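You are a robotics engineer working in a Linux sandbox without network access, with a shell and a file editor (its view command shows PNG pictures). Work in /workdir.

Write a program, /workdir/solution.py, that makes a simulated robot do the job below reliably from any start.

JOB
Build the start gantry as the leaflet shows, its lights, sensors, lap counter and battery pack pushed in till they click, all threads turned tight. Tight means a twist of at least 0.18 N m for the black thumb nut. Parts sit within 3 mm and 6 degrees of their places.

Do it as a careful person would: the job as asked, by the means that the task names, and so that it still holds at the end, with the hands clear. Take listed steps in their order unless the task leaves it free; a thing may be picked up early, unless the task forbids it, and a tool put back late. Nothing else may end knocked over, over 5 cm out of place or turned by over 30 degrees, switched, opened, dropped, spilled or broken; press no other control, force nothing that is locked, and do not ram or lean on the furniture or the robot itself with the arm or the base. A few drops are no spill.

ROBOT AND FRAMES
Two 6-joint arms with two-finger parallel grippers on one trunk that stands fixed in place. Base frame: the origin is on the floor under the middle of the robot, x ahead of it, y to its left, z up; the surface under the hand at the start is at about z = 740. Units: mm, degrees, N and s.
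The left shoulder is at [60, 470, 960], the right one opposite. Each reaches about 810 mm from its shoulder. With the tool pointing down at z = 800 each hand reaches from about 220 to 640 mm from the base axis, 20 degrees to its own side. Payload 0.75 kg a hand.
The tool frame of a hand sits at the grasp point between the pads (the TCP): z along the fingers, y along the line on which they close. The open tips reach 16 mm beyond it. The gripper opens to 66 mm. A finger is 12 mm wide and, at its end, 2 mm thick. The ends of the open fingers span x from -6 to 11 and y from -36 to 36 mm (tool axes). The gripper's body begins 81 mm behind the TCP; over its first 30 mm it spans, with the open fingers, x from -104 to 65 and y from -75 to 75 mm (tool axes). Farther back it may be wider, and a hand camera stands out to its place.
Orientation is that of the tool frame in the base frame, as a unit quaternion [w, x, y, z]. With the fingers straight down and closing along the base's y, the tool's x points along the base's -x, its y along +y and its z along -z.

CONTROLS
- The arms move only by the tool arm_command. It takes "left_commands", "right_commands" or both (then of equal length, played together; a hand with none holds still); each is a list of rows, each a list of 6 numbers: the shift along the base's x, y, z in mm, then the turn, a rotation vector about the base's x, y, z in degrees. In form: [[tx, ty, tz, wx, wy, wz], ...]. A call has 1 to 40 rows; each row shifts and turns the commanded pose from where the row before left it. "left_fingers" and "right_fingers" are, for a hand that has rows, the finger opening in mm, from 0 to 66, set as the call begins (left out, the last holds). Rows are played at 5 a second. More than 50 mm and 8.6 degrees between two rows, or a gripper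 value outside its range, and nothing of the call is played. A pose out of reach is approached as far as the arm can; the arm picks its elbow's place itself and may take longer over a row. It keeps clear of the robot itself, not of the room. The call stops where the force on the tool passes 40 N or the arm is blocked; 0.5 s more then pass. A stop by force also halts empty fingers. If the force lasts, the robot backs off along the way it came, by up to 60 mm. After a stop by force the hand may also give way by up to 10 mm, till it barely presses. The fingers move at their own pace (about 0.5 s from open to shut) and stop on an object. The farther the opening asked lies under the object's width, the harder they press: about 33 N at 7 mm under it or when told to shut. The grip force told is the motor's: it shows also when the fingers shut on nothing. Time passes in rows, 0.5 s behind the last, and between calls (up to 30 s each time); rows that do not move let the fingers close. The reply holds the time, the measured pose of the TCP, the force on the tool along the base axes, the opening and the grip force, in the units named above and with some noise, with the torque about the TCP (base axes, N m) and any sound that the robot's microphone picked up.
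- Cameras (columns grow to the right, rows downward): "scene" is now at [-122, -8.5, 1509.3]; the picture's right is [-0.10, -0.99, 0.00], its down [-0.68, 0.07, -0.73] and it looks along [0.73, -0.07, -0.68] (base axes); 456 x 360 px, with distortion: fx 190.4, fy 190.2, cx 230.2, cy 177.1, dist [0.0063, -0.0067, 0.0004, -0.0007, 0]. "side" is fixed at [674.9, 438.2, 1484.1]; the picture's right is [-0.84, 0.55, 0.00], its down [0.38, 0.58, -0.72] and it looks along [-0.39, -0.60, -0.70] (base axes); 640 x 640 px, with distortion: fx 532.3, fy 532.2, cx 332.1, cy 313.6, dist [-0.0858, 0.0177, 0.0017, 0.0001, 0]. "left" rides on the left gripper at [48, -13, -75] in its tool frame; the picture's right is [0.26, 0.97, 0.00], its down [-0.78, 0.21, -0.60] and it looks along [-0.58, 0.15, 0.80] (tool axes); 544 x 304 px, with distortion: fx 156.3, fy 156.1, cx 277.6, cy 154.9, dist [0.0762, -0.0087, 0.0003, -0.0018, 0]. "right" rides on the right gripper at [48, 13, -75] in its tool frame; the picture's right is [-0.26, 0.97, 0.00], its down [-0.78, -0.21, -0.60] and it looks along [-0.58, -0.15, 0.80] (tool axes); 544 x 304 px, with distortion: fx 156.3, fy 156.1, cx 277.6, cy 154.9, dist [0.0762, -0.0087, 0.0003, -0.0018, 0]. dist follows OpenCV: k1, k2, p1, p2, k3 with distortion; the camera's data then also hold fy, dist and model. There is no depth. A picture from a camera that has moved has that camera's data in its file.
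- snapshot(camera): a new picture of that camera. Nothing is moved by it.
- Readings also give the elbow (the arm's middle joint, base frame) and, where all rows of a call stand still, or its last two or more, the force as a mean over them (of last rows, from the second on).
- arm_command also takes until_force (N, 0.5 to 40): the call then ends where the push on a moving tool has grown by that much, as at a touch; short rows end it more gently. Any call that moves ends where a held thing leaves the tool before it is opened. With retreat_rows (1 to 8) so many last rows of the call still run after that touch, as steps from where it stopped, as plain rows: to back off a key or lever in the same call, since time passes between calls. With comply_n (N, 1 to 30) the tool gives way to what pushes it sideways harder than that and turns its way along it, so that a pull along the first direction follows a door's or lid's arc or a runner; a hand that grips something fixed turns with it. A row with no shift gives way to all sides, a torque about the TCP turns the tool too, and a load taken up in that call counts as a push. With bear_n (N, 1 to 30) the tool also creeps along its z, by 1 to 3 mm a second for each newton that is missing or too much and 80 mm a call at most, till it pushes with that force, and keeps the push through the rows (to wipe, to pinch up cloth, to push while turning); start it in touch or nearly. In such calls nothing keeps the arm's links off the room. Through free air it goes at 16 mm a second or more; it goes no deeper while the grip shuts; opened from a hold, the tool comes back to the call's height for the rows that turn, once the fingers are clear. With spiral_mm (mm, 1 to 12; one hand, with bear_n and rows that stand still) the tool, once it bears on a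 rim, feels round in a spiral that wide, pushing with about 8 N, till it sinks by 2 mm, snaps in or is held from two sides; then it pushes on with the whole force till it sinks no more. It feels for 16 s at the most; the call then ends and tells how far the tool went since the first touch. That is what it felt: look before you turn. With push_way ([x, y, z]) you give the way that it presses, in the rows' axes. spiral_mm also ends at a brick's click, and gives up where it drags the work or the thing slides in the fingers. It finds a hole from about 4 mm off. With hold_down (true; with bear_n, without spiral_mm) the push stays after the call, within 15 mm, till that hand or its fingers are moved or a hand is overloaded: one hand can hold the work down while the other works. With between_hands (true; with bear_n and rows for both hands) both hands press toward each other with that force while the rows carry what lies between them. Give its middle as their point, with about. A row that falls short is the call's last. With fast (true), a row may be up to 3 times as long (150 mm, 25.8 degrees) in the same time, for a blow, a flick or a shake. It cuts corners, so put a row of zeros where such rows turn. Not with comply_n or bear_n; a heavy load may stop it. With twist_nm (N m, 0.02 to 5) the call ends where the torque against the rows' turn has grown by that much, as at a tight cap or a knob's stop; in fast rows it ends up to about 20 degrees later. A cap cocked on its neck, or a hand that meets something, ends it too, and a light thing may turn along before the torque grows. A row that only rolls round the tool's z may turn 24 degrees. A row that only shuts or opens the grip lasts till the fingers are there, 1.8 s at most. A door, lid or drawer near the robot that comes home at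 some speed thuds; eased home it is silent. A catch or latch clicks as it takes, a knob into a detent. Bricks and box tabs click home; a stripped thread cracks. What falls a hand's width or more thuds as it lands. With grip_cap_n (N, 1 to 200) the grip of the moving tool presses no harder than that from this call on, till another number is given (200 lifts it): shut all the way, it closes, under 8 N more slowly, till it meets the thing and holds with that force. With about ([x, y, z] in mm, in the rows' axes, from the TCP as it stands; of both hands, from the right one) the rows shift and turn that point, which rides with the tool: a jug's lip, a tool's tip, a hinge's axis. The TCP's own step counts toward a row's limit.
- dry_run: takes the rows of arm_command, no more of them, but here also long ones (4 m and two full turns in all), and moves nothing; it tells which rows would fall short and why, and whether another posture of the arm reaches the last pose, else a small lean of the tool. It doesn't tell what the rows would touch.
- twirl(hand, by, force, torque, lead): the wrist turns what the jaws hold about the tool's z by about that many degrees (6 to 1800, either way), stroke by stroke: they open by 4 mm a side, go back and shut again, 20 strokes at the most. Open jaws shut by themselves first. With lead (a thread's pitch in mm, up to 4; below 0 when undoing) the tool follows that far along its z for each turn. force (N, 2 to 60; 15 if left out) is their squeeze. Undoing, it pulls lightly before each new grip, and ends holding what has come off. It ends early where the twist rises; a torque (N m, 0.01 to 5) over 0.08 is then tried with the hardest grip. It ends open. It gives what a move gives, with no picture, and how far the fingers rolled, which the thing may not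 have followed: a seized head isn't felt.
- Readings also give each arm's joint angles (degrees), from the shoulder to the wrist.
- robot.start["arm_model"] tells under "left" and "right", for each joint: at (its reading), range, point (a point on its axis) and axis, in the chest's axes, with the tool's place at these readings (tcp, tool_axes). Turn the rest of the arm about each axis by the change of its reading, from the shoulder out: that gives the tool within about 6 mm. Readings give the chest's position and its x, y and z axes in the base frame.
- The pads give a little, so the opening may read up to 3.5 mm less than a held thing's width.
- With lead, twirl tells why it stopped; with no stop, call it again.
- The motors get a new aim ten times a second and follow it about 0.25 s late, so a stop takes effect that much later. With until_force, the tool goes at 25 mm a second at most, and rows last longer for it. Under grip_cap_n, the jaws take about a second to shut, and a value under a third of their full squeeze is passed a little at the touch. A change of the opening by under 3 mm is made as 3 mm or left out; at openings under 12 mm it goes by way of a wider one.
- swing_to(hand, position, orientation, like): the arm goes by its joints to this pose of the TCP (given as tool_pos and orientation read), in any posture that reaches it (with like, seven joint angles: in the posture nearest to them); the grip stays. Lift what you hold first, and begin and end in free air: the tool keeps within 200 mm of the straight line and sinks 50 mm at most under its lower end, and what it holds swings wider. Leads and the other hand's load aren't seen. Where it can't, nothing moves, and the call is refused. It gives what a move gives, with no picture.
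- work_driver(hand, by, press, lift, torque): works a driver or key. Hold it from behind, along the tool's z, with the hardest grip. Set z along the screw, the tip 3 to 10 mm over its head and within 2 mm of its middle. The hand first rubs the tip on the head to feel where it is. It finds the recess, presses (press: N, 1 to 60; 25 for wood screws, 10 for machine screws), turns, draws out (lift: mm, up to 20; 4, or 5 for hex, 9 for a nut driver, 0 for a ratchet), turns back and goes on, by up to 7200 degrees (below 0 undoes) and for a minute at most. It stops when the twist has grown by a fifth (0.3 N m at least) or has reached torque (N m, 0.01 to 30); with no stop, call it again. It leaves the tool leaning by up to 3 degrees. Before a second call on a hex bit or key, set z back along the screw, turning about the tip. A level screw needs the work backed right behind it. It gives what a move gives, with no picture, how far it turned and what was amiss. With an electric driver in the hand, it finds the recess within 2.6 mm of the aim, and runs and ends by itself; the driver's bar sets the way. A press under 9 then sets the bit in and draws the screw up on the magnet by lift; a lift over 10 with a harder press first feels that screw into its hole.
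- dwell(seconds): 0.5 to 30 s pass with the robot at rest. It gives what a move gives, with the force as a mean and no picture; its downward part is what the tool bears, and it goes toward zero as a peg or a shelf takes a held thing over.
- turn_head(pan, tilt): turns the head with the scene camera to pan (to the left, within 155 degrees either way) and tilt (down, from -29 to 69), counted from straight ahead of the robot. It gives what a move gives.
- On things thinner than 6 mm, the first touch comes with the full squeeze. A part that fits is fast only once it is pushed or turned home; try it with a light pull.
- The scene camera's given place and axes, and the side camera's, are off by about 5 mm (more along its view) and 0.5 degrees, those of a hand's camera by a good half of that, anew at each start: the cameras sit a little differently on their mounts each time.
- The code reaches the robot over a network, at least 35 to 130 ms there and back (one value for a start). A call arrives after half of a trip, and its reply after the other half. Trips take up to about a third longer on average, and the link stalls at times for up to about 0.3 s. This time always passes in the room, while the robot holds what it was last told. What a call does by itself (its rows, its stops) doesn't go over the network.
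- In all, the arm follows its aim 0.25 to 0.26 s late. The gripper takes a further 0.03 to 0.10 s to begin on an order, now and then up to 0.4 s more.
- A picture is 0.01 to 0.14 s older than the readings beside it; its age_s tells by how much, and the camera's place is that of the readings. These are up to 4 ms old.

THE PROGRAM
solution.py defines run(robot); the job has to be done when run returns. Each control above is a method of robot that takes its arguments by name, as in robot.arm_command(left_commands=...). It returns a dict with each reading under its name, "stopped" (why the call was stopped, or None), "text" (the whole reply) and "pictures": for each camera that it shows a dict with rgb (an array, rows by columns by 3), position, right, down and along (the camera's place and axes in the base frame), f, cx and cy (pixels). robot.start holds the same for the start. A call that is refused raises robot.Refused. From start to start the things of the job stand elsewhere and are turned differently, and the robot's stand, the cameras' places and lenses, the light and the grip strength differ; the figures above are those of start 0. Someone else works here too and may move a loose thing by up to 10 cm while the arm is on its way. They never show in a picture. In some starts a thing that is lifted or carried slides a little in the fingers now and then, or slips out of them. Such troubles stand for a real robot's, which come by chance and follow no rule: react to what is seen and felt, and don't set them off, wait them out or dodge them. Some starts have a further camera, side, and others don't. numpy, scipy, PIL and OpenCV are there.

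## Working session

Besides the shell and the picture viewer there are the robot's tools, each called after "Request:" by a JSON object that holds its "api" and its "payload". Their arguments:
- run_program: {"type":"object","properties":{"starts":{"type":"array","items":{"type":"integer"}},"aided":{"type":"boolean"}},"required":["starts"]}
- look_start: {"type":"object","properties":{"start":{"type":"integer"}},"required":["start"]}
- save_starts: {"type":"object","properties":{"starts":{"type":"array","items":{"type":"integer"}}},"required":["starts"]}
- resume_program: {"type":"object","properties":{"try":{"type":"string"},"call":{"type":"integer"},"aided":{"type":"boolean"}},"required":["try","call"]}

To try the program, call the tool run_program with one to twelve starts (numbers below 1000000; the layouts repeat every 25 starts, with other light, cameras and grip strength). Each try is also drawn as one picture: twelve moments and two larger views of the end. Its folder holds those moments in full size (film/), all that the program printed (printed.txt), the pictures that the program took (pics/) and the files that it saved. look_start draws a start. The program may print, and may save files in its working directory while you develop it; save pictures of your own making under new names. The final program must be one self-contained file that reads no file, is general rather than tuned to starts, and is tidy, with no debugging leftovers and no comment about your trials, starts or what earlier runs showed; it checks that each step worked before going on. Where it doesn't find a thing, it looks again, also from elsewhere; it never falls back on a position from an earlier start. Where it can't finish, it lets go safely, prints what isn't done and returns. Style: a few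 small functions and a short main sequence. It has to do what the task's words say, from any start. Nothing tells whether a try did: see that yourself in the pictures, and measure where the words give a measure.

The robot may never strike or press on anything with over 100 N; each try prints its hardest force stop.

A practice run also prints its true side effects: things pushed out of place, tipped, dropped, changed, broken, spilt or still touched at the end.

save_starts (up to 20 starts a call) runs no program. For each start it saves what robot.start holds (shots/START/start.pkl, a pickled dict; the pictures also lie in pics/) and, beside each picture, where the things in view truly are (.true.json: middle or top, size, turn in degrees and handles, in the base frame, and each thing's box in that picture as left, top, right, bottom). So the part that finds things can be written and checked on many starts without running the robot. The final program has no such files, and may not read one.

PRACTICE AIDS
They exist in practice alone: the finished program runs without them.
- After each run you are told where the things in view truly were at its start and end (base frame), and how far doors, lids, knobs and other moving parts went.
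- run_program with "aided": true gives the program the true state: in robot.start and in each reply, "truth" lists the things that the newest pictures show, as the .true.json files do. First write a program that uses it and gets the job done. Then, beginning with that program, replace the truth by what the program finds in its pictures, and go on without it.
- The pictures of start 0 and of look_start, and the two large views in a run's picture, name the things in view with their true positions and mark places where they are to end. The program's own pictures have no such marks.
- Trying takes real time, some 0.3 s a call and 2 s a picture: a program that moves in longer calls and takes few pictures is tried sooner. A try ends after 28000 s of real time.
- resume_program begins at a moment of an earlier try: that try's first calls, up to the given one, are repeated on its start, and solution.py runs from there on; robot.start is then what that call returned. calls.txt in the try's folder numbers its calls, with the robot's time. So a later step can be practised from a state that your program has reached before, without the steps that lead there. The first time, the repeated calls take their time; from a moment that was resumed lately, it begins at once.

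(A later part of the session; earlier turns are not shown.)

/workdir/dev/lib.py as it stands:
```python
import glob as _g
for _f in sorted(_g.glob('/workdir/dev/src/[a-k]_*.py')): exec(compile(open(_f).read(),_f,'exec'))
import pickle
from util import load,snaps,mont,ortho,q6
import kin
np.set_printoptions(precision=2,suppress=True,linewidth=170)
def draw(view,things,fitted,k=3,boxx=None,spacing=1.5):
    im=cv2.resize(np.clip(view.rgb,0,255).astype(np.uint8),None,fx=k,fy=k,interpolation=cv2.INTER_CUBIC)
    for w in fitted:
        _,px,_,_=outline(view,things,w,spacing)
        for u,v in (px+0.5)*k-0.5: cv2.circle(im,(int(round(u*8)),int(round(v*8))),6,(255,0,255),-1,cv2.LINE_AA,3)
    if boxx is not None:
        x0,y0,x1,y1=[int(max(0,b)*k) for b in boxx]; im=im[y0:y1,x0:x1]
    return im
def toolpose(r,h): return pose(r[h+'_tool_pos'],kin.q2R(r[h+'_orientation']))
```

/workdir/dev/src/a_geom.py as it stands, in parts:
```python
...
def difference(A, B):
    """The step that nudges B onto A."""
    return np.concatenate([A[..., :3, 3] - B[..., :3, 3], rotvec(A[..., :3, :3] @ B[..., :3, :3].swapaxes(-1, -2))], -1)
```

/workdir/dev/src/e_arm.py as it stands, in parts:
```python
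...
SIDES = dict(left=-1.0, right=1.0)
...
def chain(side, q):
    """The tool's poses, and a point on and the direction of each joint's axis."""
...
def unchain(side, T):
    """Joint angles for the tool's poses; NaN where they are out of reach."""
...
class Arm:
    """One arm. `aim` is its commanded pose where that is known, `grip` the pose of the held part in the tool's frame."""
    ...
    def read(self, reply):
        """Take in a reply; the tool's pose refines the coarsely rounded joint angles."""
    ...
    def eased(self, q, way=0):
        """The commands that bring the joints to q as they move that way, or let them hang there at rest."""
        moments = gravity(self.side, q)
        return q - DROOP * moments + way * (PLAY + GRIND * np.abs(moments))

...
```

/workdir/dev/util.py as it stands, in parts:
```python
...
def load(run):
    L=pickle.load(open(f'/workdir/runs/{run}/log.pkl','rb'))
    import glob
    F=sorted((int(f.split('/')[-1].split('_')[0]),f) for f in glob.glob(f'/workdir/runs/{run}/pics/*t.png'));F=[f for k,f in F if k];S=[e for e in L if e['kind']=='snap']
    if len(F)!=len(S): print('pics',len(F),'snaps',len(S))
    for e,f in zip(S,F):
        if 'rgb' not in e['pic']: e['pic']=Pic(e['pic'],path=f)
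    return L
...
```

```bash
cd /workdir/dev; cat src/i_plan.py src/g_look.py
```

```text
# ---------------------------------------------------------------- planning the grasps

SLACK = 9.0    # how much wider than a part the fingers open
REGRASP = 3.0  # the cost of setting a part down and taking it anew
DEPOTS = [(300, 0), (390, 0), (300, 110), (300, -110), (330, 240), (450, 260), (300, -230), (330, -500), (500, -300)]


def grasps(sort):
    """The ways to hold a part: its poses in the tool's frame, the widths held, and their costs."""
    options = []
    for point, axis, width, cost in sort.holds:
        for sign, swing, depth in grid([1, -1], np.arange(0, 360, 15), [3, 7, 13]).reshape(-1, 3):
            y, z = sign * axis, rot(swing * axis) @ np.roll(axis, 1)
            tool = pose(point, np.column_stack([np.cross(y, z), y, z])) @ pose(depth * Z - TIPS)
            options.append((inv(tool), width, cost + 0.012 * (13 - depth) ** 2))
    grips, widths, costs = map(np.array, zip(*options))
    free = crowding(hand_at(inv(grips), widths + SLACK), HAND[:, 3], [(sort.shape, pose())], 1) < 1
    return grips[free], widths[free], costs[free]


def raised(tools, height):
    """The tools moved up as steeply as fingers on both sides of a part allow."""
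    return shifted(tools, height * unit(Z - tools[..., :3, 1] * tools[..., 2:3, 1]))


def effort(arm, tools, openings, things=None):
    """The cost of bringing the tool down to each pose. Without the things it is a quick estimate."""
    costs, shape = np.full(tools.shape[:-2], np.inf), tools.shape[:-2]
    fair = (tools[..., 2, 2] < -0.15) & (np.abs(tools[..., 2, 1]) < (0.65 if things else 0.05))
    tools, openings = tools[fair], np.broadcast_to(openings, shape)[fair]
    if not len(tools):
        return costs
    q, sights = arm.flaws.joints(tools), unit(tools[:, :3, :3] @ arm.flaws.mount[:3, 3])
    cost = strain(q) + 2 * (1 + tools[:, 2, 2]) + 1.5 * (1 - sights[:, 2]) + 10 * tools[:, 2, 1] ** 2
    floor = pinch((tools[:, 2, :3] @ HAND[:, :3].T + tools[:, 2, 3:] - HAND[:, 3]).min(1) - TABLE, 5)
    if things:
        cost[floor > BLOCKED] = np.inf
        for height in (0, 12, 26, 45):
            left = np.flatnonzero(cost < 3 * BLOCKED)
            if len(left):
                q = arm.flaws.joints(raised(tools[left], height))
                cost[left] += strain(q) / 4 + risk(arm, np.nan_to_num(q), openings[left], things, 5) * (0.4 if height else 1)
        for failure in arm.world.failures:
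            cost += 3 * np.exp(-((difference(tools, failure) / 25) ** 2).sum(1))
    costs[fair] = cost if things else cost + floor + 0.7
    return costs


def placements(world, part):
    """Poses in which the part may be set down on free bits of the table, and their costs."""
    sort, things = part.sort, world.things(part) + world.room[:-1] + [(TRUNK, pose())]
    low, high = world.bounds
    spots = grid(np.arange(low[0] + 40, high[0] - 60, 12), np.arange(low[1] + 60, high[1] - 60, 12), TABLE + 5).reshape(-1, 3)
    behind, aside, _ = apply(inv(world.leaflet.T), spots).T
    spots = spots[(behind < 0) | (np.abs(aside) > 230)]
    narrow = crowding(spots[:, None], np.full(1, 18.0), things, 70)
    spots = [spots[np.argmin(narrow + (np.linalg.norm(spots[:, :2] - depot, axis=1) / 110) ** 2)] for depot in DEPOTS]
    poses, costs = [], []
    for up, cost in sort.rests:
        for k, spot in enumerate(spots * int(cost < NEVER)):
            turns = rot(np.outer(np.arange(0, 360 / len(sort.spins) if abs(up[2]) == 1 else 360, 45) + 15 * (k % 3), Z)) @ align(up, Z)
            poses += list(resting(part.shape, turns, spot - turns @ part.shape.middle))
            costs += [cost] * len(turns)
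    dots = apply(np.array(poses), part.shape.dots[::6])
    return np.array(poses), REGRASP + np.array(costs) + 4 * crowding(dots, np.zeros(dots.shape[1]), things, 18)


def plan(world, part, goal):
    """The first move on the cheapest way that brings the part to the goal, directly or by way of the table.

    Returns the whole cost, the arm, the grip, the width held, and where to set the part down (None for the goal).
    """
    sort, things = part.sort, world.obstacles(part)
    grips, widths, wear = grasps(sort)
    carrier = [arm for arm in world.arms if arm.held]
    for arm in carrier:
        grips, widths, wear = np.vstack([grips, arm.grip[None]]), np.r_[widths, arm.width + 1], np.r_[wear, 0]

    def rate(T, things=None):
        tools = (T @ sort.spins)[:, None] @ inv(grips)
        return np.concatenate([effort(arm, tools, widths + SLACK, things).min(0) + wear / 2 for arm in world.arms])

    last = rate(goal, things)
    if carrier:
        first = np.full(len(last), np.inf)
        first[(world.arms.index(carrier[0]) + 1) * len(grips) - 1] = 0
    else:
        first = rate(part.T, things)
    cost, grasp, target = (first + last).min(), (first + last).argmin(), None
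    if cost > first.min() + last.min() + REGRASP + 2 or min(first[grasp], last[grasp]) < last[grasp] > BLOCKED:
        poses, fees = placements(world, part)
        stops, exact = np.array([rate(T) for T in poses]), set()
        while True:
            route, cost = cheapest(first, stops, fees, last)
            unsure = {stop for _, stop in route[:-1]} - exact
            if not unsure or np.isinf(cost):
                break
            for stop in unsure:
                stops[stop] = rate(poses[stop], things)
            exact |= unsure
        grasp, target = route[0][0], poses[route[0][1]] if route[1:] else None
    return cost, world.arms[grasp // len(grips)], grips[grasp % len(grips)], widths[grasp % len(grips)], target


def cheapest(first, stops, fees, last):
    """The cheapest chain of (grasp, stop) pairs, given each grasp's cost at the start, at each stop and at the goal."""
    rests = [last]
    for _ in range(3):
        values = fees + (stops + rests[-1]).min(1)
        rests.append((stops + values[:, None]).min(0))
    count = int(np.argmin([(first + rest).min() for rest in rests]))
    route, grasp = [], (first + rests[count]).argmin()
    cost = (first + rests[count])[grasp]
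    for rest in rests[:count][::-1]:
        stop = (stops[:, grasp] + fees + (stops + rest).min(1)).argmin()
        route.append((grasp, stop))
        grasp = (stops[stop] + rest).argmin()
    return route + [(grasp, None)], cost


# ---------------------------------------------------------------- looking

def look(arm):
    """A picture from the hand's camera, with the fingers marked as hiding what lies behind them."""
    arm.read(arm.robot.dwell(seconds=0.5))
    view = View(arm.robot.snapshot(camera=arm.name)['pictures'][arm.name], arm.tool @ arm.flaws.mount)
    view.balance(grid(*np.linspace(*arm.world.bounds, 80).T[:2], TABLE).reshape(-1, 3))
    view.fingers = [(FINGERS[s], inv(arm.flaws.mount) @ pose(s * (arm.width + 1) / 2 * Y)) for s in (-1, 1)]
    view.explain(view.fingers)
    return view


def viewpoint(arm, target, distance, elevation=70, earlier=()):
    """A tool pose that shows the target from about that far and high, but not from where earlier views saw it."""
    turns = aimed(*grid(np.arange(0, 360, 30), [0, 20, 40, 60], np.arange(-150, 181, 30)).reshape(-1, 3).T)
    tools = pose(target - turns @ apply(arm.flaws.mount, distance * unit([0, -0.15, 1])), turns)
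    q, lines = arm.flaws.joints(tools), unit((tools @ arm.flaws.mount)[:, :3, 3] - target)
    cost = strain(q) + np.nan_to_num(np.abs(q - arm.q)).max(1) / 120 + ((np.degrees(np.arcsin(lines[:, 2])) - elevation) / 20) ** 2
    for view in earlier:
        cost += 4 * np.exp((lines @ unit(view.camera[:3, 3] - target) - 1) / 0.12)
    best = np.argsort(cost)[:min(150, np.isfinite(cost).sum())]
    if not len(best):
        return np.inf, None
    hidden = cast([(shape, pose(-target - 20 * Z) @ T) for shape, T in arm.world.things()], lines[best])[0]
    cost = cost[best] + 3 * risk(arm, q[best], 66, arm.world.obstacles(), 20) + 3 * ((hidden > 25) & (hidden < distance))
    return cost.min(), tools[best[cost.argmin()]]


def look_at(world, target, distance, elevation=70, earlier=()):
    """A picture of the target by the free arm that is best placed for it, or None."""
    arms = [arm for arm in world.arms if not arm.held]
    choices = [viewpoint(arm, target, distance, elevation, earlier) for arm in arms]
    costs = [cost + np.linalg.norm(target - arm.tool[:3, 3]) / 400 for arm, (cost, _) in zip(arms, choices)]
    best = int(np.argmin(costs))
    if costs[best] > 2 * BLOCKED:
        return None
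    take_turn(arms[best])
    if arms[best].width < 60:
        arms[best].fingers(66, 1)
    travel(arms[best], choices[best][1])
    return look(arms[best])


def patch_sizes(mask):
    _, labels, stats, _ = cv2.connectedComponentsWithStats(cv2.morphologyEx(np.uint8(mask), cv2.MORPH_OPEN, np.ones((3, 3))))
    return stats[labels, cv2.CC_STAT_AREA] * (labels > 0)


def overview(world):
    """Find the table, the base, the holder and the leaflet roughly with the head's camera."""
    world.robot.turn_head(pan=-5, tilt=48)
    view = View(world.robot.snapshot(camera='scene')['pictures']['scene'])
    plane = grid(np.arange(150, 950, 5), np.arange(-850, 650, 5), TABLE)[:, :, 0]
    view.balance(plane[20:90:3, 80:230:3].reshape(-1, 3))
    pixels = view.project(plane)
    red, green, blue = cv2.split(view.sample(pixels))
    low, high = world.bounds = np.percentile(plane[patch_sizes((green > 1.17 * red) & (green > 1.1 * blue)) > 500], [0.2, 99.8], 0)
    on_table = ((plane >= low) & (plane <= high)).all(-1)
    poses = pose(plane[::3, ::3][on_table[::3, ::3]])
    for thing, shape in [(world.base, BLURRED_BASE), (world.holder, HOLDER)]:
        thing.T = climb(shape, poses[np.argsort(-match(shape, poses, [view])[0])[:3]], [view], [8, 8, 0, 0, 0, 2], 12)[0]
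    view.explain(seen_by(view, [(BASE, world.base.T)]))
    sizes = patch_sizes(on_table & (view.sample(pixels, np.float32(view.evidence[CODE['white']])) > 0))
    paper = plane[sizes > sizes.max() / 8]
    paper = paper[(paper[:, 0] > world.base.T[0, 3]) & (paper[:, 0] < plane[sizes == sizes.max()][:, 0].min() + 50)]
    world.leaflet.T = pose([np.percentile(paper[:, 0], 6), (paper[:, 1].min() + paper[:, 1].max()) / 2, TABLE]) @ EASEL
    walls = box((high[0], 1500), (-1500, 1500), (0, 2000), 'white'), box((-500, 1500), (-1500, low[1]), (0, 2000), 'white')
    world.room = [(Shape(solid, dots=20), pose()) for solid in [*walls, box((0, 1500), (-1500, 1500), (0, TABLE), 'table')]]


# ---------------------------------------------------------------- calibration

# place from the base's middle (y toward the arm's own side), azimuth, lean and roll
STATIONS = [((-60, 60, 155), 30, 15, 0), ((-40, 110, 145), -10, 25, -35), ((-70, 20, 140), 75, 20, 50),
            ((-90, 40, 155), 0, 55, 0), ((-20, 90, 140), 40, 5, -60), ((-50, 70, 140), 60, 30, 160)]


def sight_base(arm, view, doubt):
    """The camera's pose as the base in the picture gives it, and a matrix that weighs its errors; None if unclear."""
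    base, camera = arm.world.base.T, view.camera
    if doubt:
        values = arm.flaws.values + doubt * np.random.default_rng(0).normal(size=(250, 21)) * Flaws.SPREAD
        cameras = np.array([f.tools(arm.q[None])[0] @ f.mount for f in [Flaws(arm.name, v) for v in values]])
        poses = camera @ inv(cameras) @ base
        poses = poses[np.argsort(-match(BLURRED_BASE, poses, [view])[0])[:5]]
        camera = base @ inv(climb(BLURRED_BASE, poses, [view], [8, 8, 8, 2, 2, 3], 12, 20)[0]) @ camera
    x, covariance, counts = fit_edges([view], lambda x: [[(BASE, inv(nudged(camera, x)) @ base)] + view.fingers], [0],
                                      [8, 8, 8, 4, 4, 4], (6, 4, 2, 2), 3)
    if counts[0, 0] > 120 and counts[0, 1] > 0.65:
        return nudged(camera, x), np.linalg.cholesky(inv(covariance + np.diag(np.repeat([0.15, 0.04], 3) ** 2))).T


def fit_flaws(name, sightings):
    q, cameras, weights = map(np.array, zip(*sightings))

    def misfit(x):
        flaws = Flaws(name, x * Flaws.SPREAD)
        return np.r_[(weights @ difference(flaws.tools(q) @ flaws.mount, cameras)[..., None]).ravel(), x]

    return Flaws(name, least_squares(misfit, np.zeros(21), loss='soft_l1', f_scale=2).x * Flaws.SPREAD)


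def calibrate(arm):
    """Learn the arm's flaws from pictures of the base in several postures."""
    take_turn(arm)
    sightings = []
    for count, (place, azimuth, lean, roll) in enumerate(STATIONS * 2):
        if count >= len(STATIONS) == len(sightings):
            break
        place = arm.world.base.T[:3, 3] + np.multiply(place, [1, -arm.side, 1])
        places = place + np.outer(np.arange(0, 150, 15), unit((shoulder(arm.side) - place) * [1, 1, 0]))
        tools = pose(places, aimed(arm.side * azimuth, lean, arm.side * roll))
        q = arm.flaws.joints(tools)
        costs = strain(q) + risk(arm, np.nan_to_num(q), 66, arm.world.obstacles(), 25) + 0.2 * np.arange(len(q))
        if costs.min() < BLOCKED:
            travel(arm, tools[costs.argmin()])
            sighting = sight_base(arm, look(arm), [1, 0.5, 0.3, 0][min(len(sightings), 3)])
            if sighting:
                sightings.append((arm.q, *sighting))
                arm.flaws = fit_flaws(arm.name, sightings)
    if len(sightings) < 4:
        raise Trouble(f'the {arm.name} hand does not see the base well enough')


def survey(world, earlier):
    """Pictures of the whole table from the hands, from other sides than the earlier ones."""
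    low, high = world.bounds
    targets = grid(np.arange(max(low[0], 200) + 70, high[0] - 100, 150), np.linspace(high[1] - 100, low[1] + 120, 6), TABLE)
    targets = targets[:, :, 0].swapaxes(0, 1)
    targets[1::2] = targets[1::2, ::-1].copy()
    views = []
    for target in targets.reshape(-1, 3):
        behind, aside, _ = apply(inv(world.leaflet.T), target)
        if behind < 0 or abs(aside) > 210:
            views.append(look_at(world, target, 250, 70, earlier))
    return [view for view in views if view]
```

```bash
cd /workdir/dev; cat src/h_find.py; cat z0.py z2.py; cat seg.sh; cat t52.py
```

```text
# ---------------------------------------------------------------- finding the parts

SURE = 0.8  # the quality from which a pose is trusted


def fit(world, things, views, frame, spread, reaches=(4, 3, 2), others=()):
    """The motion that lays the things' edges on the pictures' (spread about the frame), and how well they agree."""
    others = world.things(*things) + list(others)
    backdrops = [seen_by(view, others) + view.fingers for view in views]

    def motion(x):
        return frame @ pose(x[:3], rot(x[3:])) @ inv(frame)

    def arrange(x):
        moved = [(thing.shape, motion(x) @ thing.T) for thing in things]
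        return [seen_by(view, moved) + backdrop for view, backdrop in zip(views, backdrops)]

    x, _, counts = fit_edges(views, arrange, range(len(things)), spread, reaches, 2.0)
    return motion(x), counts.prod(1).sum() / (counts[:, 0].sum() + 8)


def resting(shape, turns, places):
    """Poses with these turns and their origins over these places, let down on the table."""
    lowest = (shape.points @ turns.swapaxes(-1, -2))[..., 2].min(-1)
    return pose(places * [1, 1, 0] + np.multiply.outer(TABLE - lowest, Z), turns)


def guesses(sort, place, aloft, count=2500):
    """Random poses in which a part lies or stands with a spot of its colour over the place, or at it if aloft."""
    rng, own = np.random.default_rng(0), np.flatnonzero(sort.shape.colours == sort.colour)
    turns = np.array([align(up, Z) for up, _ in sort.rests])[rng.integers(len(sort.rests), size=count)]
    turns, dots = rot(np.outer(rng.uniform(0, 360, count), Z)) @ turns, rng.choice(own, count)
    shown = (turns[:, 2] * sort.shape.normals[dots]).sum(1) > 0.3
    turns, places = turns[shown], (place - (turns @ sort.shape.dots[dots, :, None])[..., 0])[shown]
    return pose(places, turns) if aloft else resting(sort.shape, turns, places)


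def gatherings(world, sort, views, places, pixels):
    """Those of a grid of places where the pictures agree on a small patch of the sort's colour, the best first."""
    votes = np.array([cv2.remap(view.evidence[sort.colour], at, None, cv2.INTER_NEAREST) for view, at in zip(views, pixels)])
    ayes, noes = (np.maximum(s * votes, 0).sum(0, np.float32).reshape(places.shape[:3]) for s in (1, -1))
    votes = 100 * (ayes - 0.3 * noes) / (ayes + noes + 100)
    votes = cv2.GaussianBlur(votes, (0, 0), 1) - 1.7 * cv2.GaussianBlur(np.maximum(votes, 0), (0, 0), 6)
    behind, aside, _ = np.moveaxis(apply(inv(world.leaflet.T), places), -1, 0)
    votes[((behind > -5) & (np.abs(aside) < 220)) | ((places[..., 2] > TABLE + 60) & (sort is not POSTS))] = 0
    votes[((places < world.bounds[0] + [-45, 25, 0]) | (places > world.bounds[1] - 25))[..., :2].any(-1)] = 0
    found = []
    while len(found) < 4 * sort.count and votes.max() > 3:
        found.append(places.reshape(-1, 3)[votes.argmax()])
        votes[np.linalg.norm((places[:, :, 0] - found[-1])[..., :2], axis=-1) < 22] = 0
    return found


def clearest(views, place, count):
    """The views that show a place from nearest."""
    views = [view for view in views if view.inside(view.project(place), 8)
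             and np.isinf(cast(view.fingers, unit(apply(inv(view.camera), [place])))[0][0])]
    return sorted(views, key=lambda view: np.linalg.norm(view.camera[:3, 3] - place))[:count]


def propped(world, part, T):
    """Whether a part at this pose may rest on something other than the table."""
    props = [(thing.shape, thing.T) for thing in (world.holder, world.base)]
    props += [(other.shape, other.T) for other in world.parts if other.sort is BEAMS and other is not part and other.T is not None]
    feet = apply(T, part.shape.dots[::8]) * [1, 1, 0] + (TABLE + 2) * Z
    return crowding(feet[None], np.zeros(len(feet)), props, 2.0)[0] > 0


def polish(world, part, T, views, sway=6):
    """A pose near T that fits the pictures' edges, and how well it does."""
    sort, middle, known, results = part.sort, apply(T, part.shape.middle), part.T, []
    if len(sort.spins) > 4 and angle(T[:3, 2], Z) % 170 > 10:
        T = T @ sort.spins[(T @ sort.spins)[:, 2, 0].argmax()]
    ups = np.array([T[:3, :3] @ up for up, _ in sort.rests])
    turns = [align(up, Z) @ T[:3, :3] for up in ups if up[2] > ups[:, 2].max() - 0.04]
    free = propped(world, part, T)
    for part.T in [T] if free else [resting(part.shape, turn, middle - turn @ part.shape.middle) for turn in turns]:
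        motion, agreement = fit(world, [part], views, pose(middle), [3, 3, 3, sway, sway, 6] if free else [3, 3, 1, 0.6, 0.6, 6])
        afloat = abs(apply(motion @ part.T, part.shape.points)[:, 2].min() - TABLE)
        results.append((motion @ part.T, agreement - 0.04 * max(afloat - 1.5, 0) * (not free)))
    part.T = known
    return max(results, key=lambda result: result[1])


def appraise(world, part, results, views):
    """The qualities of (pose, agreement of its edges) pairs, their colours counted in."""
    scores, seen = np.hstack([match(part.shape, T[None], views, 1, world.things(part) + [(part.shape, T)]) for T, _ in results])
    return np.array([agreement for _, agreement in results]) + 0.5 * scores / (seen.max() + 20)


def alike(sort, poses, T):
    """Which of the poses are turned much as T is."""
    return (poses[:, :3, 2] @ T[:3, 2] > 0.8) & ((poses[:, :3, 0] @ T[:3, 0] > 0.9) | (len(sort.spins) > 1))


def oddness(sort, poses):
    return sort.habit * (poses[:, 2, :3] @ sort.rests[0][0] < 0.9)


def flips(sort, T):
    """The poses in which a part would show much the same patch of its colour as at T."""
    patch = sort.shape.dots[sort.shape.colours == sort.colour]
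    centre, axes = pose((patch.min(0) + patch.max(0)) / 2), [Z] if sort is BEAMS else [X, Y, Z] if len(sort.spins) == 1 else [X]
    return T @ centre @ pose(R=rot(180 * np.array(axes))) @ inv(centre)


def locate(world, part, place, views):
    """The quality of the pose that best explains the pictures with the part's colour about here, that pose, and whether
    it is beyond doubt."""
    sort, views = part.sort, clearest(views, place, 4)
    if not views:
        return 0, None, False
    poses, spread = guesses(sort, place, False), [4, 4, 0, 0, 0, 8]
    if propped(world, part, poses[0]) and sort not in (BEAMS, POSTS):
        poses, spread = np.vstack([poses, guesses(sort, place, True)]), [4, 4, 4, 10, 10, 10]
    scores, starts = match(part.shape, poses, views, 3)[0], []
    scores -= 2 * scores.max() * oddness(sort, poses)
    while len(starts) < 5 and np.isfinite(scores.max()):
        starts.append(poses[scores.argmax()])
        scores[alike(sort, poses, starts[-1])] = -np.inf
    results = [polish(world, part, T, views) for T in climb(part.shape, np.array(starts), views, spread, 8, 16)]
    best = results[appraise(world, part, results, views).argmax()][0]
    results += [polish(world, part, T, views) for T in flips(sort, best)]
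    poses = np.array([T for T, _ in results])
    qualities = appraise(world, part, results, views) - oddness(sort, poses)
    quality, T = qualities.max(), poses[qualities.argmax()]
    rivals = qualities[~alike(sort, poses, T)]
    NOTE('    locate', sort.name, len(views), qualities, rivals)
    clear = (rivals < quality - 2.2 / part.shape.radius).all() and len(views) > 1 + 2 * propped(world, part, T)
    return quality, T, clear and quality > SURE


def search(world, parts, views, low, high):
    """Give the parts the poses that the pictures show between two corners. Returns those missing or in doubt."""
    for part in parts:
        part.T, part.quality = None, 0
    places = grid(np.arange(low[0], high[0], 4), np.arange(low[1], high[1], 4), TABLE + np.array([12, 19, 29, 41, 82]))
    pixels, doubtful = [np.float32(view.project(places)).reshape(len(places), -1, 2) for view in views], []
    for sort in [sort for sort in SORTS if any(part.sort is sort for part in parts)]:
        sought, found = [part for part in parts if part.sort is sort], []
        for view in views:
            view.explain(seen_by(view, world.things()) + view.fingers)
        for place in gatherings(world, sort, views, places, pixels):
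            if sum(quality > SURE for quality, *_ in found) < len(sought):
                found.append(locate(world, sought[0], place, views))
        NOTE('  found', sort.name, [(round(float(q), 2), int(sure), *apply(T, sort.shape.middle).round().astype(int).tolist()) for q, T, sure in found if T is not None])
        for quality, T, sure in sorted(found, key=lambda entry: -entry[0]):
            if sought and quality > 0.4 and all(np.linalg.norm(part.middle - apply(T, sort.shape.middle)) > 16
                                                for part in world.parts if part.T is not None):
                part = sought.pop()
                part.T, part.quality = T, quality
                doubtful += [part] * (not sure)
        doubtful += sought
    return doubtful


def find(world, parts, near=None):
    """Find the parts: round the place `near` first, then all over the table, with closer looks where there is doubt."""
    views = []
    for turn in range(near is None, 4):
        if turn:
            views += survey(world, views)
            if turn == 1 and near is None:
                place_fixtures(world, views)
            low, high = world.bounds - [[45], [0]]
        else:
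            for offset in [0, 70 * Y, -70 * Y]:
                views += filter(None, [look_at(world, near * [1, 1, 0] + TABLE * Z + offset, 210, 65, views)])
            low, high = near - 150, near + 150
        parts = search(world, parts, views, low, high)
        for _ in range(3):
            places = [part.middle for part in parts if part.T is not None]
            closer = list(filter(None, [look_at(world, place, 150, 50, clearest(views, place, 3)) for place in places]))
            if closer:
                views += closer
                parts = search(world, parts, views, low, high)
        parts = [part for part in parts if part.quality < (0.7 if turn < 2 else 0.4)]
        if not parts:
            return
    raise Trouble('not found: ' + ', '.join(part.sort.name for part in parts))


def place_fixtures(world, views):
    """Fit the holder and the leaflet to the hands' pictures."""
    for thing in (world.holder, world.leaflet):
        near = clearest(views, thing.T[:3, 3] + 20 * Z, 5)
        motion, agreement = fit(world, [thing], near, pose(thing.T[:3, 3]), [10, 15, 0.3, 0.1, 0.1, 3], (12, 6, 3))
        if agreement > 0.35:
            thing.T = motion @ thing.T


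def find_base(world):
    """Find the base again after it has been shifted."""
    views, steps = [], np.random.default_rng(0).uniform(-1, 1, (1500, 6)) * [110, 110, 0, 0, 0, 25]
    while len(views) < 3:
        views += filter(None, [look_at(world, world.base.T[:3, 3], 280, 60, views)])
        poses = nudged(world.base.T, steps)
        poses = poses[np.argsort(-match(BLURRED_BASE, poses, views, 4)[0])[:5]]
        world.move_base(climb(BLURRED_BASE, poses, views, [8, 8, 0, 0, 0, 3], 12)[0])
        motion, agreement = fit(world, [world.base], views, world.base.T, [6, 6, 1, 0.3, 0.3, 2], (6, 4, 2))
        NOTE('  base', agreement, world.base.T[:3, 3])
        if agreement > 0.5 or not views:
            break
    if agreement < 0.5:
        raise Lost(world.base)
    world.move_base(motion @ world.base.T)

import pickle,time,os,traceback
np.set_printoptions(precision=2,suppress=True,linewidth=170)
TMAX=2700;LOG=[];NOTES=open('notes.txt','w',buffering=1);CLOCK=[None]
def save(): pickle.dump(LOG,open('log.pkl','wb'))
def state(w):
    return dict(bounds=w.bounds,room=w.room and [s.points for s,_ in w.room],fixed=[t.T for t in(w.base,w.holder,w.leaflet)],parts=[(p.T,p.seat) for p in w.parts],
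      arms=[(a.flaws.values,a.aim,None if a.held is None else w.parts.index(a.held),a.grip,a.q,a.width) for a in w.arms],failures=list(w.failures))
def restore(robot,d):
    w=World(robot);w.bounds=d['bounds'];w.room=[(Shape(Solid(p,'white'),dots=20),pose()) for p in d['room']];w.failures=list(d.get('failures',[]))
    for t,T in zip((w.base,w.holder,w.leaflet),d['fixed']): t.T=T
    for p,(T,s) in zip(w.parts,d['parts']): p.T,p.seat=T,s
    for a,(v,aim,h,g,q,wd) in zip(w.arms,d['arms']): a.flaws=Flaws(a.name,v);a.aim=aim;a.held=None if h is None else w.parts[h];a.grip=g;a.q=q;a.width=wd
    return w
class Spy:
    def __init__(s,r): s.r,s.start,s.Refused,s.n,s.t=r,r.start,r.Refused,0,0;CLOCK[0]=s
    def __getattr__(s,k):
        def f(**kw):
            s.n+=1;o=getattr(s.r,k)(**kw);s.t=o.get('t',s.t)
            if s.t>TMAX: raise RuntimeError('time cap')
            if k=='snapshot': s.pic=o['pictures'][kw['camera']];s.truth=o.get('truth');kw['camera']=='scene' and LOG.append(dict(kind='scene',pic=s.pic))
            elif k!='dry_run':
                for l in o['text'].split('\n'):
                    if not l.startswith(('left_','right_','t:','chest','head','truth')) and l.strip() and 'joints allow' not in l and 'stops so far' not in l: NOTE('      ||',l[:160])
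            return o
        return f
_look=look
def look(arm):
    v=_look(arm);v.index=sum(e['kind']=='snap' for e in LOG);f=__import__('sys')._getframe(1);tag=f.f_code.co_name
    if tag not in('look_at','calibrate'): NOTE(' #',v.index,'call',arm.robot.n,'t',arm.robot.t)
    LOG.append(dict(kind='snap',cam=arm.name,tag=tag,pic={k:x for k,x in arm.robot.pic.items() if k!='rgb'},call=arm.robot.n,q=arm.q,width=arm.width,state=state(arm.world),t=arm.robot.t,truth=arm.robot.truth,seat=f.f_locals.get('seat')));return v
_cmd=Arm.command
def _logged(a,rows,**k):
    q0,aim=a.q,a.aim
    try: return _cmd(a,rows,**k)
    finally:
        if aim is not None:
            for row in np.asarray(rows,float): aim=nudged(aim,row)
        by=[f.name for f in traceback.extract_stack()[-5:-1]]
        LOG.append(dict(kind='cmd',arm=a.name,q0=q0,q=a.q,aim=aim,n=len(rows),F=a.force,M=a.moment,stop=a.aim is None,k=k,t=a.robot.t,w=a.width,call=a.robot.n,by=by))
        if aim is not None and ('travel' in by or 'glide' in by):
            d=difference(chain(a.side,a.eased(a.q))[0][0],aim)
            if np.linalg.norm(d[:3])>25: NOTE('      * lag',a.name,d,a.q.round(),'t',a.robot.t)
Arm.command=_logged
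def checkpoint(w,name):
    pickle.dump(state(w),open(f'state_{name}.pkl','wb'));NOTE('CHECKPOINT',name,'call',w.robot.n,'t',w.robot.t,'cpu %.0f'%time.process_time());save()
def run(robot):
    try: main(Spy(robot))
    except Exception: NOTES.write(traceback.format_exc());print(traceback.format_exc()[-600:])
    finally: save()
def NOTE(*a):
    s=' '.join(str('%.2f'%x if isinstance(x,(float,np.floating)) else np.round(x,1).tolist() if isinstance(x,np.ndarray) else x) for x in a)
    NOTES.write(s+'\n')
    if s.startswith('**'): print(s[:90],CLOCK[0] and CLOCK[0].t)
def SAY(*a): NOTE('**',*a)
import fcntl,ctypes,gc
_find=find
def find(world,parts,near=None):
    f=None
    while near is None and f is None:
        fs=[open(f'/tmp/sem{i}','w') for i in range(4)]
        for g in fs:
            try: fcntl.flock(g,fcntl.LOCK_EX|fcntl.LOCK_NB);f=g;break
            except OSError: pass
        if f is None: __import__('select').select([],[],[],3)
    try: return _find(world,parts,near)
    finally:
        gc.collect();ctypes.CDLL('libc.so.6').malloc_trim(0)
        if f: f.close()
def main(robot):
    w=World(robot)
    e=persist(w,get_ready);checkpoint(w,'0')
    if e: return SAY('FAILED',e)
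    job(w,0)
def job(w,first):
    for i,step in list(enumerate(STEPS))[first:]:
        e=persist(w,install,*step)
        if e: SAY('FAILED',i,e);break
        checkpoint(w,str(i+1))
    persist(w,clear_away)
#!/bin/bash
# seg.sh RUN k : the notes of step k (between checkpoints k-1 and k)
awk -v k=$2 '/^CHECKPOINT/{n=$2+1; if($2==k) print; next} (n+0)==k' /workdir/runs/$1/notes.txt
exec(open("fake.py").read())
import sys,glob
def data(run,name):
    L=pickle.load(open(f'/workdir/runs/{run}/log.pkl','rb'));side=SIDES[name];rows=[];prev=None
    for e in L:
        if e['kind']=='cmd' and e['arm']==name:
            if e['aim'] is not None and not e['stop'] and ('travel' in e['by'] or 'settle' in e['by']) and e['n']<40:
                c=unchain(side,e['aim'][None])[0];d=e['q']-e['q0']
                way=np.sign(d) if 'travel' in e['by'] else np.sign(d)*0
                if 'travel' in e['by']: rows.append((c-e['q'],gravity(side,e['q'][None])[0],np.where(np.abs(d)>3,way,np.nan),e['q'],np.full(6,e['t'])))
    return np.array(rows)
if __name__=='__main__':
  for run in sys.argv[1:]:
    for name in SIDES:
        D=data(run,name);s=''
        for j in (0,1,2,4):
            r,m,w=D[:,0,j],D[:,1,j],D[:,2,j];ok=np.isfinite(w)&np.isfinite(r);r,m,w=r[ok],m[ok],w[ok]
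            old=r-(-DROOP[j]*m+w*(PLAY[j]+GRIND[j]*abs(m)))
            A=np.c_[-m,w*(PLAY[j]+GRIND[j]*abs(m)),1+0*m];x=np.linalg.lstsq(A,r,rcond=None)[0]
            s+=' | j%d old %+.2f±%.2f droop %.3f fr %.2f c %+.2f sd %.2f'%(j+1,old.mean(),old.std(),x[0],x[1],x[2],(r-A@x).std())
        print(run[-3:],name[0],len(D),s)
```

```bash
cd /workdir/dev; ls /workdir/runs | tail -14; cat fake.py | head -30; cat > t53.py <<'E'
exec(open("fake.py").read())
import sys
run,name=sys.argv[1:3]
L=pickle.load(open(f'/workdir/runs/{run}/log.pkl','rb'));side=SIDES[name]
class A: pass
for e in L:
    if e['kind']=='cmd' and e['arm']==name:
        if e['stop']: print('   STOP',e['t'],e['by'][-3:]);continue
        if e['aim'] is not None and 'travel' in e['by'] and e['n']<40:
            d=e['q']-e['q0'];way=np.sign(d)*(np.abs(d)>0.1)
            c=Arm.eased(type('a',(),dict(side=side)),e['q'][None],way)
            T=chain(side,c)[0][0]
            print('%5.0f'%e['t'],e['call'],e['q'].round(),difference(T,e['aim']).round(1),(unchain(side,e['aim'][None])[0]-c[0]).round(2))
E
python t53.py $(ls /workdir/runs | grep start145) left | awk 'NR%2==0' | head -90
```

```text
023_start136
023_start137
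023_start138
024_start139
024_start140
024_start141
024_start142
024_start143
024_start144
024_start145
024_start146
024_start147
024_start148
024_start149
exec(open("lib.py").read())
exec(open('z0.py').read().replace("open('notes.txt','w',buffering=1)","__import__('sys').stdout"))
class Fake:
    class Refused(Exception): pass
    def __init__(s,n=1): s.start=pickle.load(open(f'/workdir/shots/{n}/start.pkl','rb'));s.n=s.t=0
    def turn_head(s,**k): pass
    def snapshot(s,camera): s.pic=s.start['pictures'][camera];return s.start
import util
def reload_view(w,e):
    for a,s in zip(w.arms,e['state']['arms']): a.q=s[4]
    a=w.arms[e['cam']=='right'];a.q=e['q'];a.width=e['width']
    class R:
        def dwell(s,**k): pass
        def snapshot(s,camera): return dict(pictures={camera:e['pic']})
    r,rd=a.robot,a.read;a.robot=R();a.read=lambda x:0;v=_look(a);a.robot=r;del a.read;return v
def surveyed(run):
    L=load(run);n=int(run.split('start')[1]);w=restore(Fake(n%25),pickle.load(open(f'/workdir/runs/{run}/state_survey.pkl','rb')));w.room=w.room[:3]
    S=snaps(L);k=[e['tag'] for e in S].index('look_at');return w,[reload_view(w,e) for e in S[k:]],n
def truths(run):
    import re
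    txt=open(f'/workdir/runs/{run}/printed.txt').read()
    return util.truth(int(run.split('start')[1]))
   17 7 [57. 47. 49. -7. 70. 29.] [-1.  -1.1  1.7 -0.  -0.2  0. ] [-0.22  0.07  0.17  0.25 -0.14 -0.24]
   26 13 [54. 42. 44. 11. 77. 30.] [-1.2 -0.2 -0.8  0.  -0.1  0.1] [-0.16  0.29 -0.68  0.16  0.46 -0.2 ]
   32 17 [54. 47. 44. 11. 71. 29.] [ 0.7 -0.1 -1.   0.1  0.1  0.1] [ 0.04 -0.29  0.38  0.04 -0.2  -0.08]
   40 21 [ 71.  41.  56. -51.  72.  86.] [ 0.7 -0.1 -0.5 -0.2 -0.2 -0.1] [ 0.05  0.14 -0.47  0.27  0.5  -0.42]
   54 25 [ 51.  36.  57.   9.  58. 151.] [ 0.1  0.3 -4.   0.2  0.2 -0.2] [ 0.08 -0.25 -0.23 -0.25  0.1   0.4 ]
   64 29 [  0. -26. 126.   3.  81.   2.] [ 0.5 -0.5  0.7  0.2  0.2  0.1] [-0.3  -0.18  0.27  0.2  -0.22 -0.41]
  123 57 [22. 20. 98. 25. 68. 14.] [-0.6 -0.1  0.7  0.1 -0.2 -0.2] [-0.13  0.18 -0.07  0.22  0.   -0.03]
  132 63 [ 30.  39.  71.  34.  39. 102.] [ 0.9 -0.2  9.9 -0.5 -0.8  0.1] [ 0.03  0.88  0.01 -0.08  0.05  0.  ]
  138 69 [36. 25. 97. 49. 63. 74.] [ 1.5  1.1 -2.   0.1 -0.   0.3] [ 0.18 -0.17 -0.09  0.02  0.23  0.05]
  146 75 [45. 45. 60. 39. 51. 89.] [ 1.2 -0.  -0.1  0.2 -0.  -0.2] [ 0.08 -0.34  0.69  0.31 -0.5  -0.17]
  235 108 [28. 37. 81. 38. 58. 92.] [ 0.6 -0.2 -1.1 -0.1 -0.1 -0.2] [ 0.06 -0.24  0.17 -0.16 -0.02  0.42]
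  269 120 [  50.   50.   55.  -23.   59. -117.] [ 0.9 -0.5 -1.1 -0.4  0.1  0.5] [ 0.09 -0.29  0.38 -0.22 -0.02 -0.41]
  298 142 [  40.   36.   73.  -12.   46. -147.] [-0.4  0.5 -2.4  0.   0.2  0.3] [-0.   -0.12 -0.23  0.09  0.14 -0.4 ]
  318 153 [  40.   31.   73.  -11.   51. -149.] [ 0.3  0.6 -3.2  0.1  0.3  0.3] [ 0.06 -0.3   0.    0.01 -0.07 -0.3 ]
  333 162 [ 65.  42.  64. -28.  72. -88.] [ 1.2 -0.6 -0.6  0.1 -0.1  0.4] [ 0.02 -0.43  0.61  0.14 -0.34 -0.23]
  475 235 [ 31.  42.  81. -33.  53. -87.] [-0.2 -1.3  0.6 -0.3  0.1  0.4] [-0.04 -0.04  0.33 -0.52 -0.29 -0.03]
  522 260 [ 47.  61.  16. -12.  91.  48.] [ 0.4 -3.1 -3.5  0.2  0.  -0.1] [-0.21 -3.42  6.11  0.15 -2.81  0.48]
  577 292 [ 48.  56.  34. -12.  78.  51.] [-2.  -4.4  0.1  0.4 -0.1 -0.3] [-0.53 -1.17  2.26  0.35 -1.36  0.07]
  603 312 [ 48.  56.  33. -12.  79.  51.] [-0.3 -3.3  0.3  0.4  0.1 -0. ] [-0.31 -1.53  3.02  0.2  -1.82  0.08]
  671 353 [ 48.  56.  33. -12.  79.  51.] [-1.4 -4.   1.3  0.5 -0.  -0.4] [-0.46 -1.44  3.04  0.28 -1.95  0.34]
  741 394 [ 48.  56.  34. -12.  78.  51.] [-1.5 -2.7  2.1  0.4 -0.1  0. ] [-0.39 -0.84  2.03  0.32 -1.46 -0.08]
  813 430 [  1. -26. 126.   3.  82.   3.] [-1.8 -3.2  3.2  0.1  0.1 -0.1] [-0.99  0.4   0.34  0.14 -0.8  -1.01]
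```

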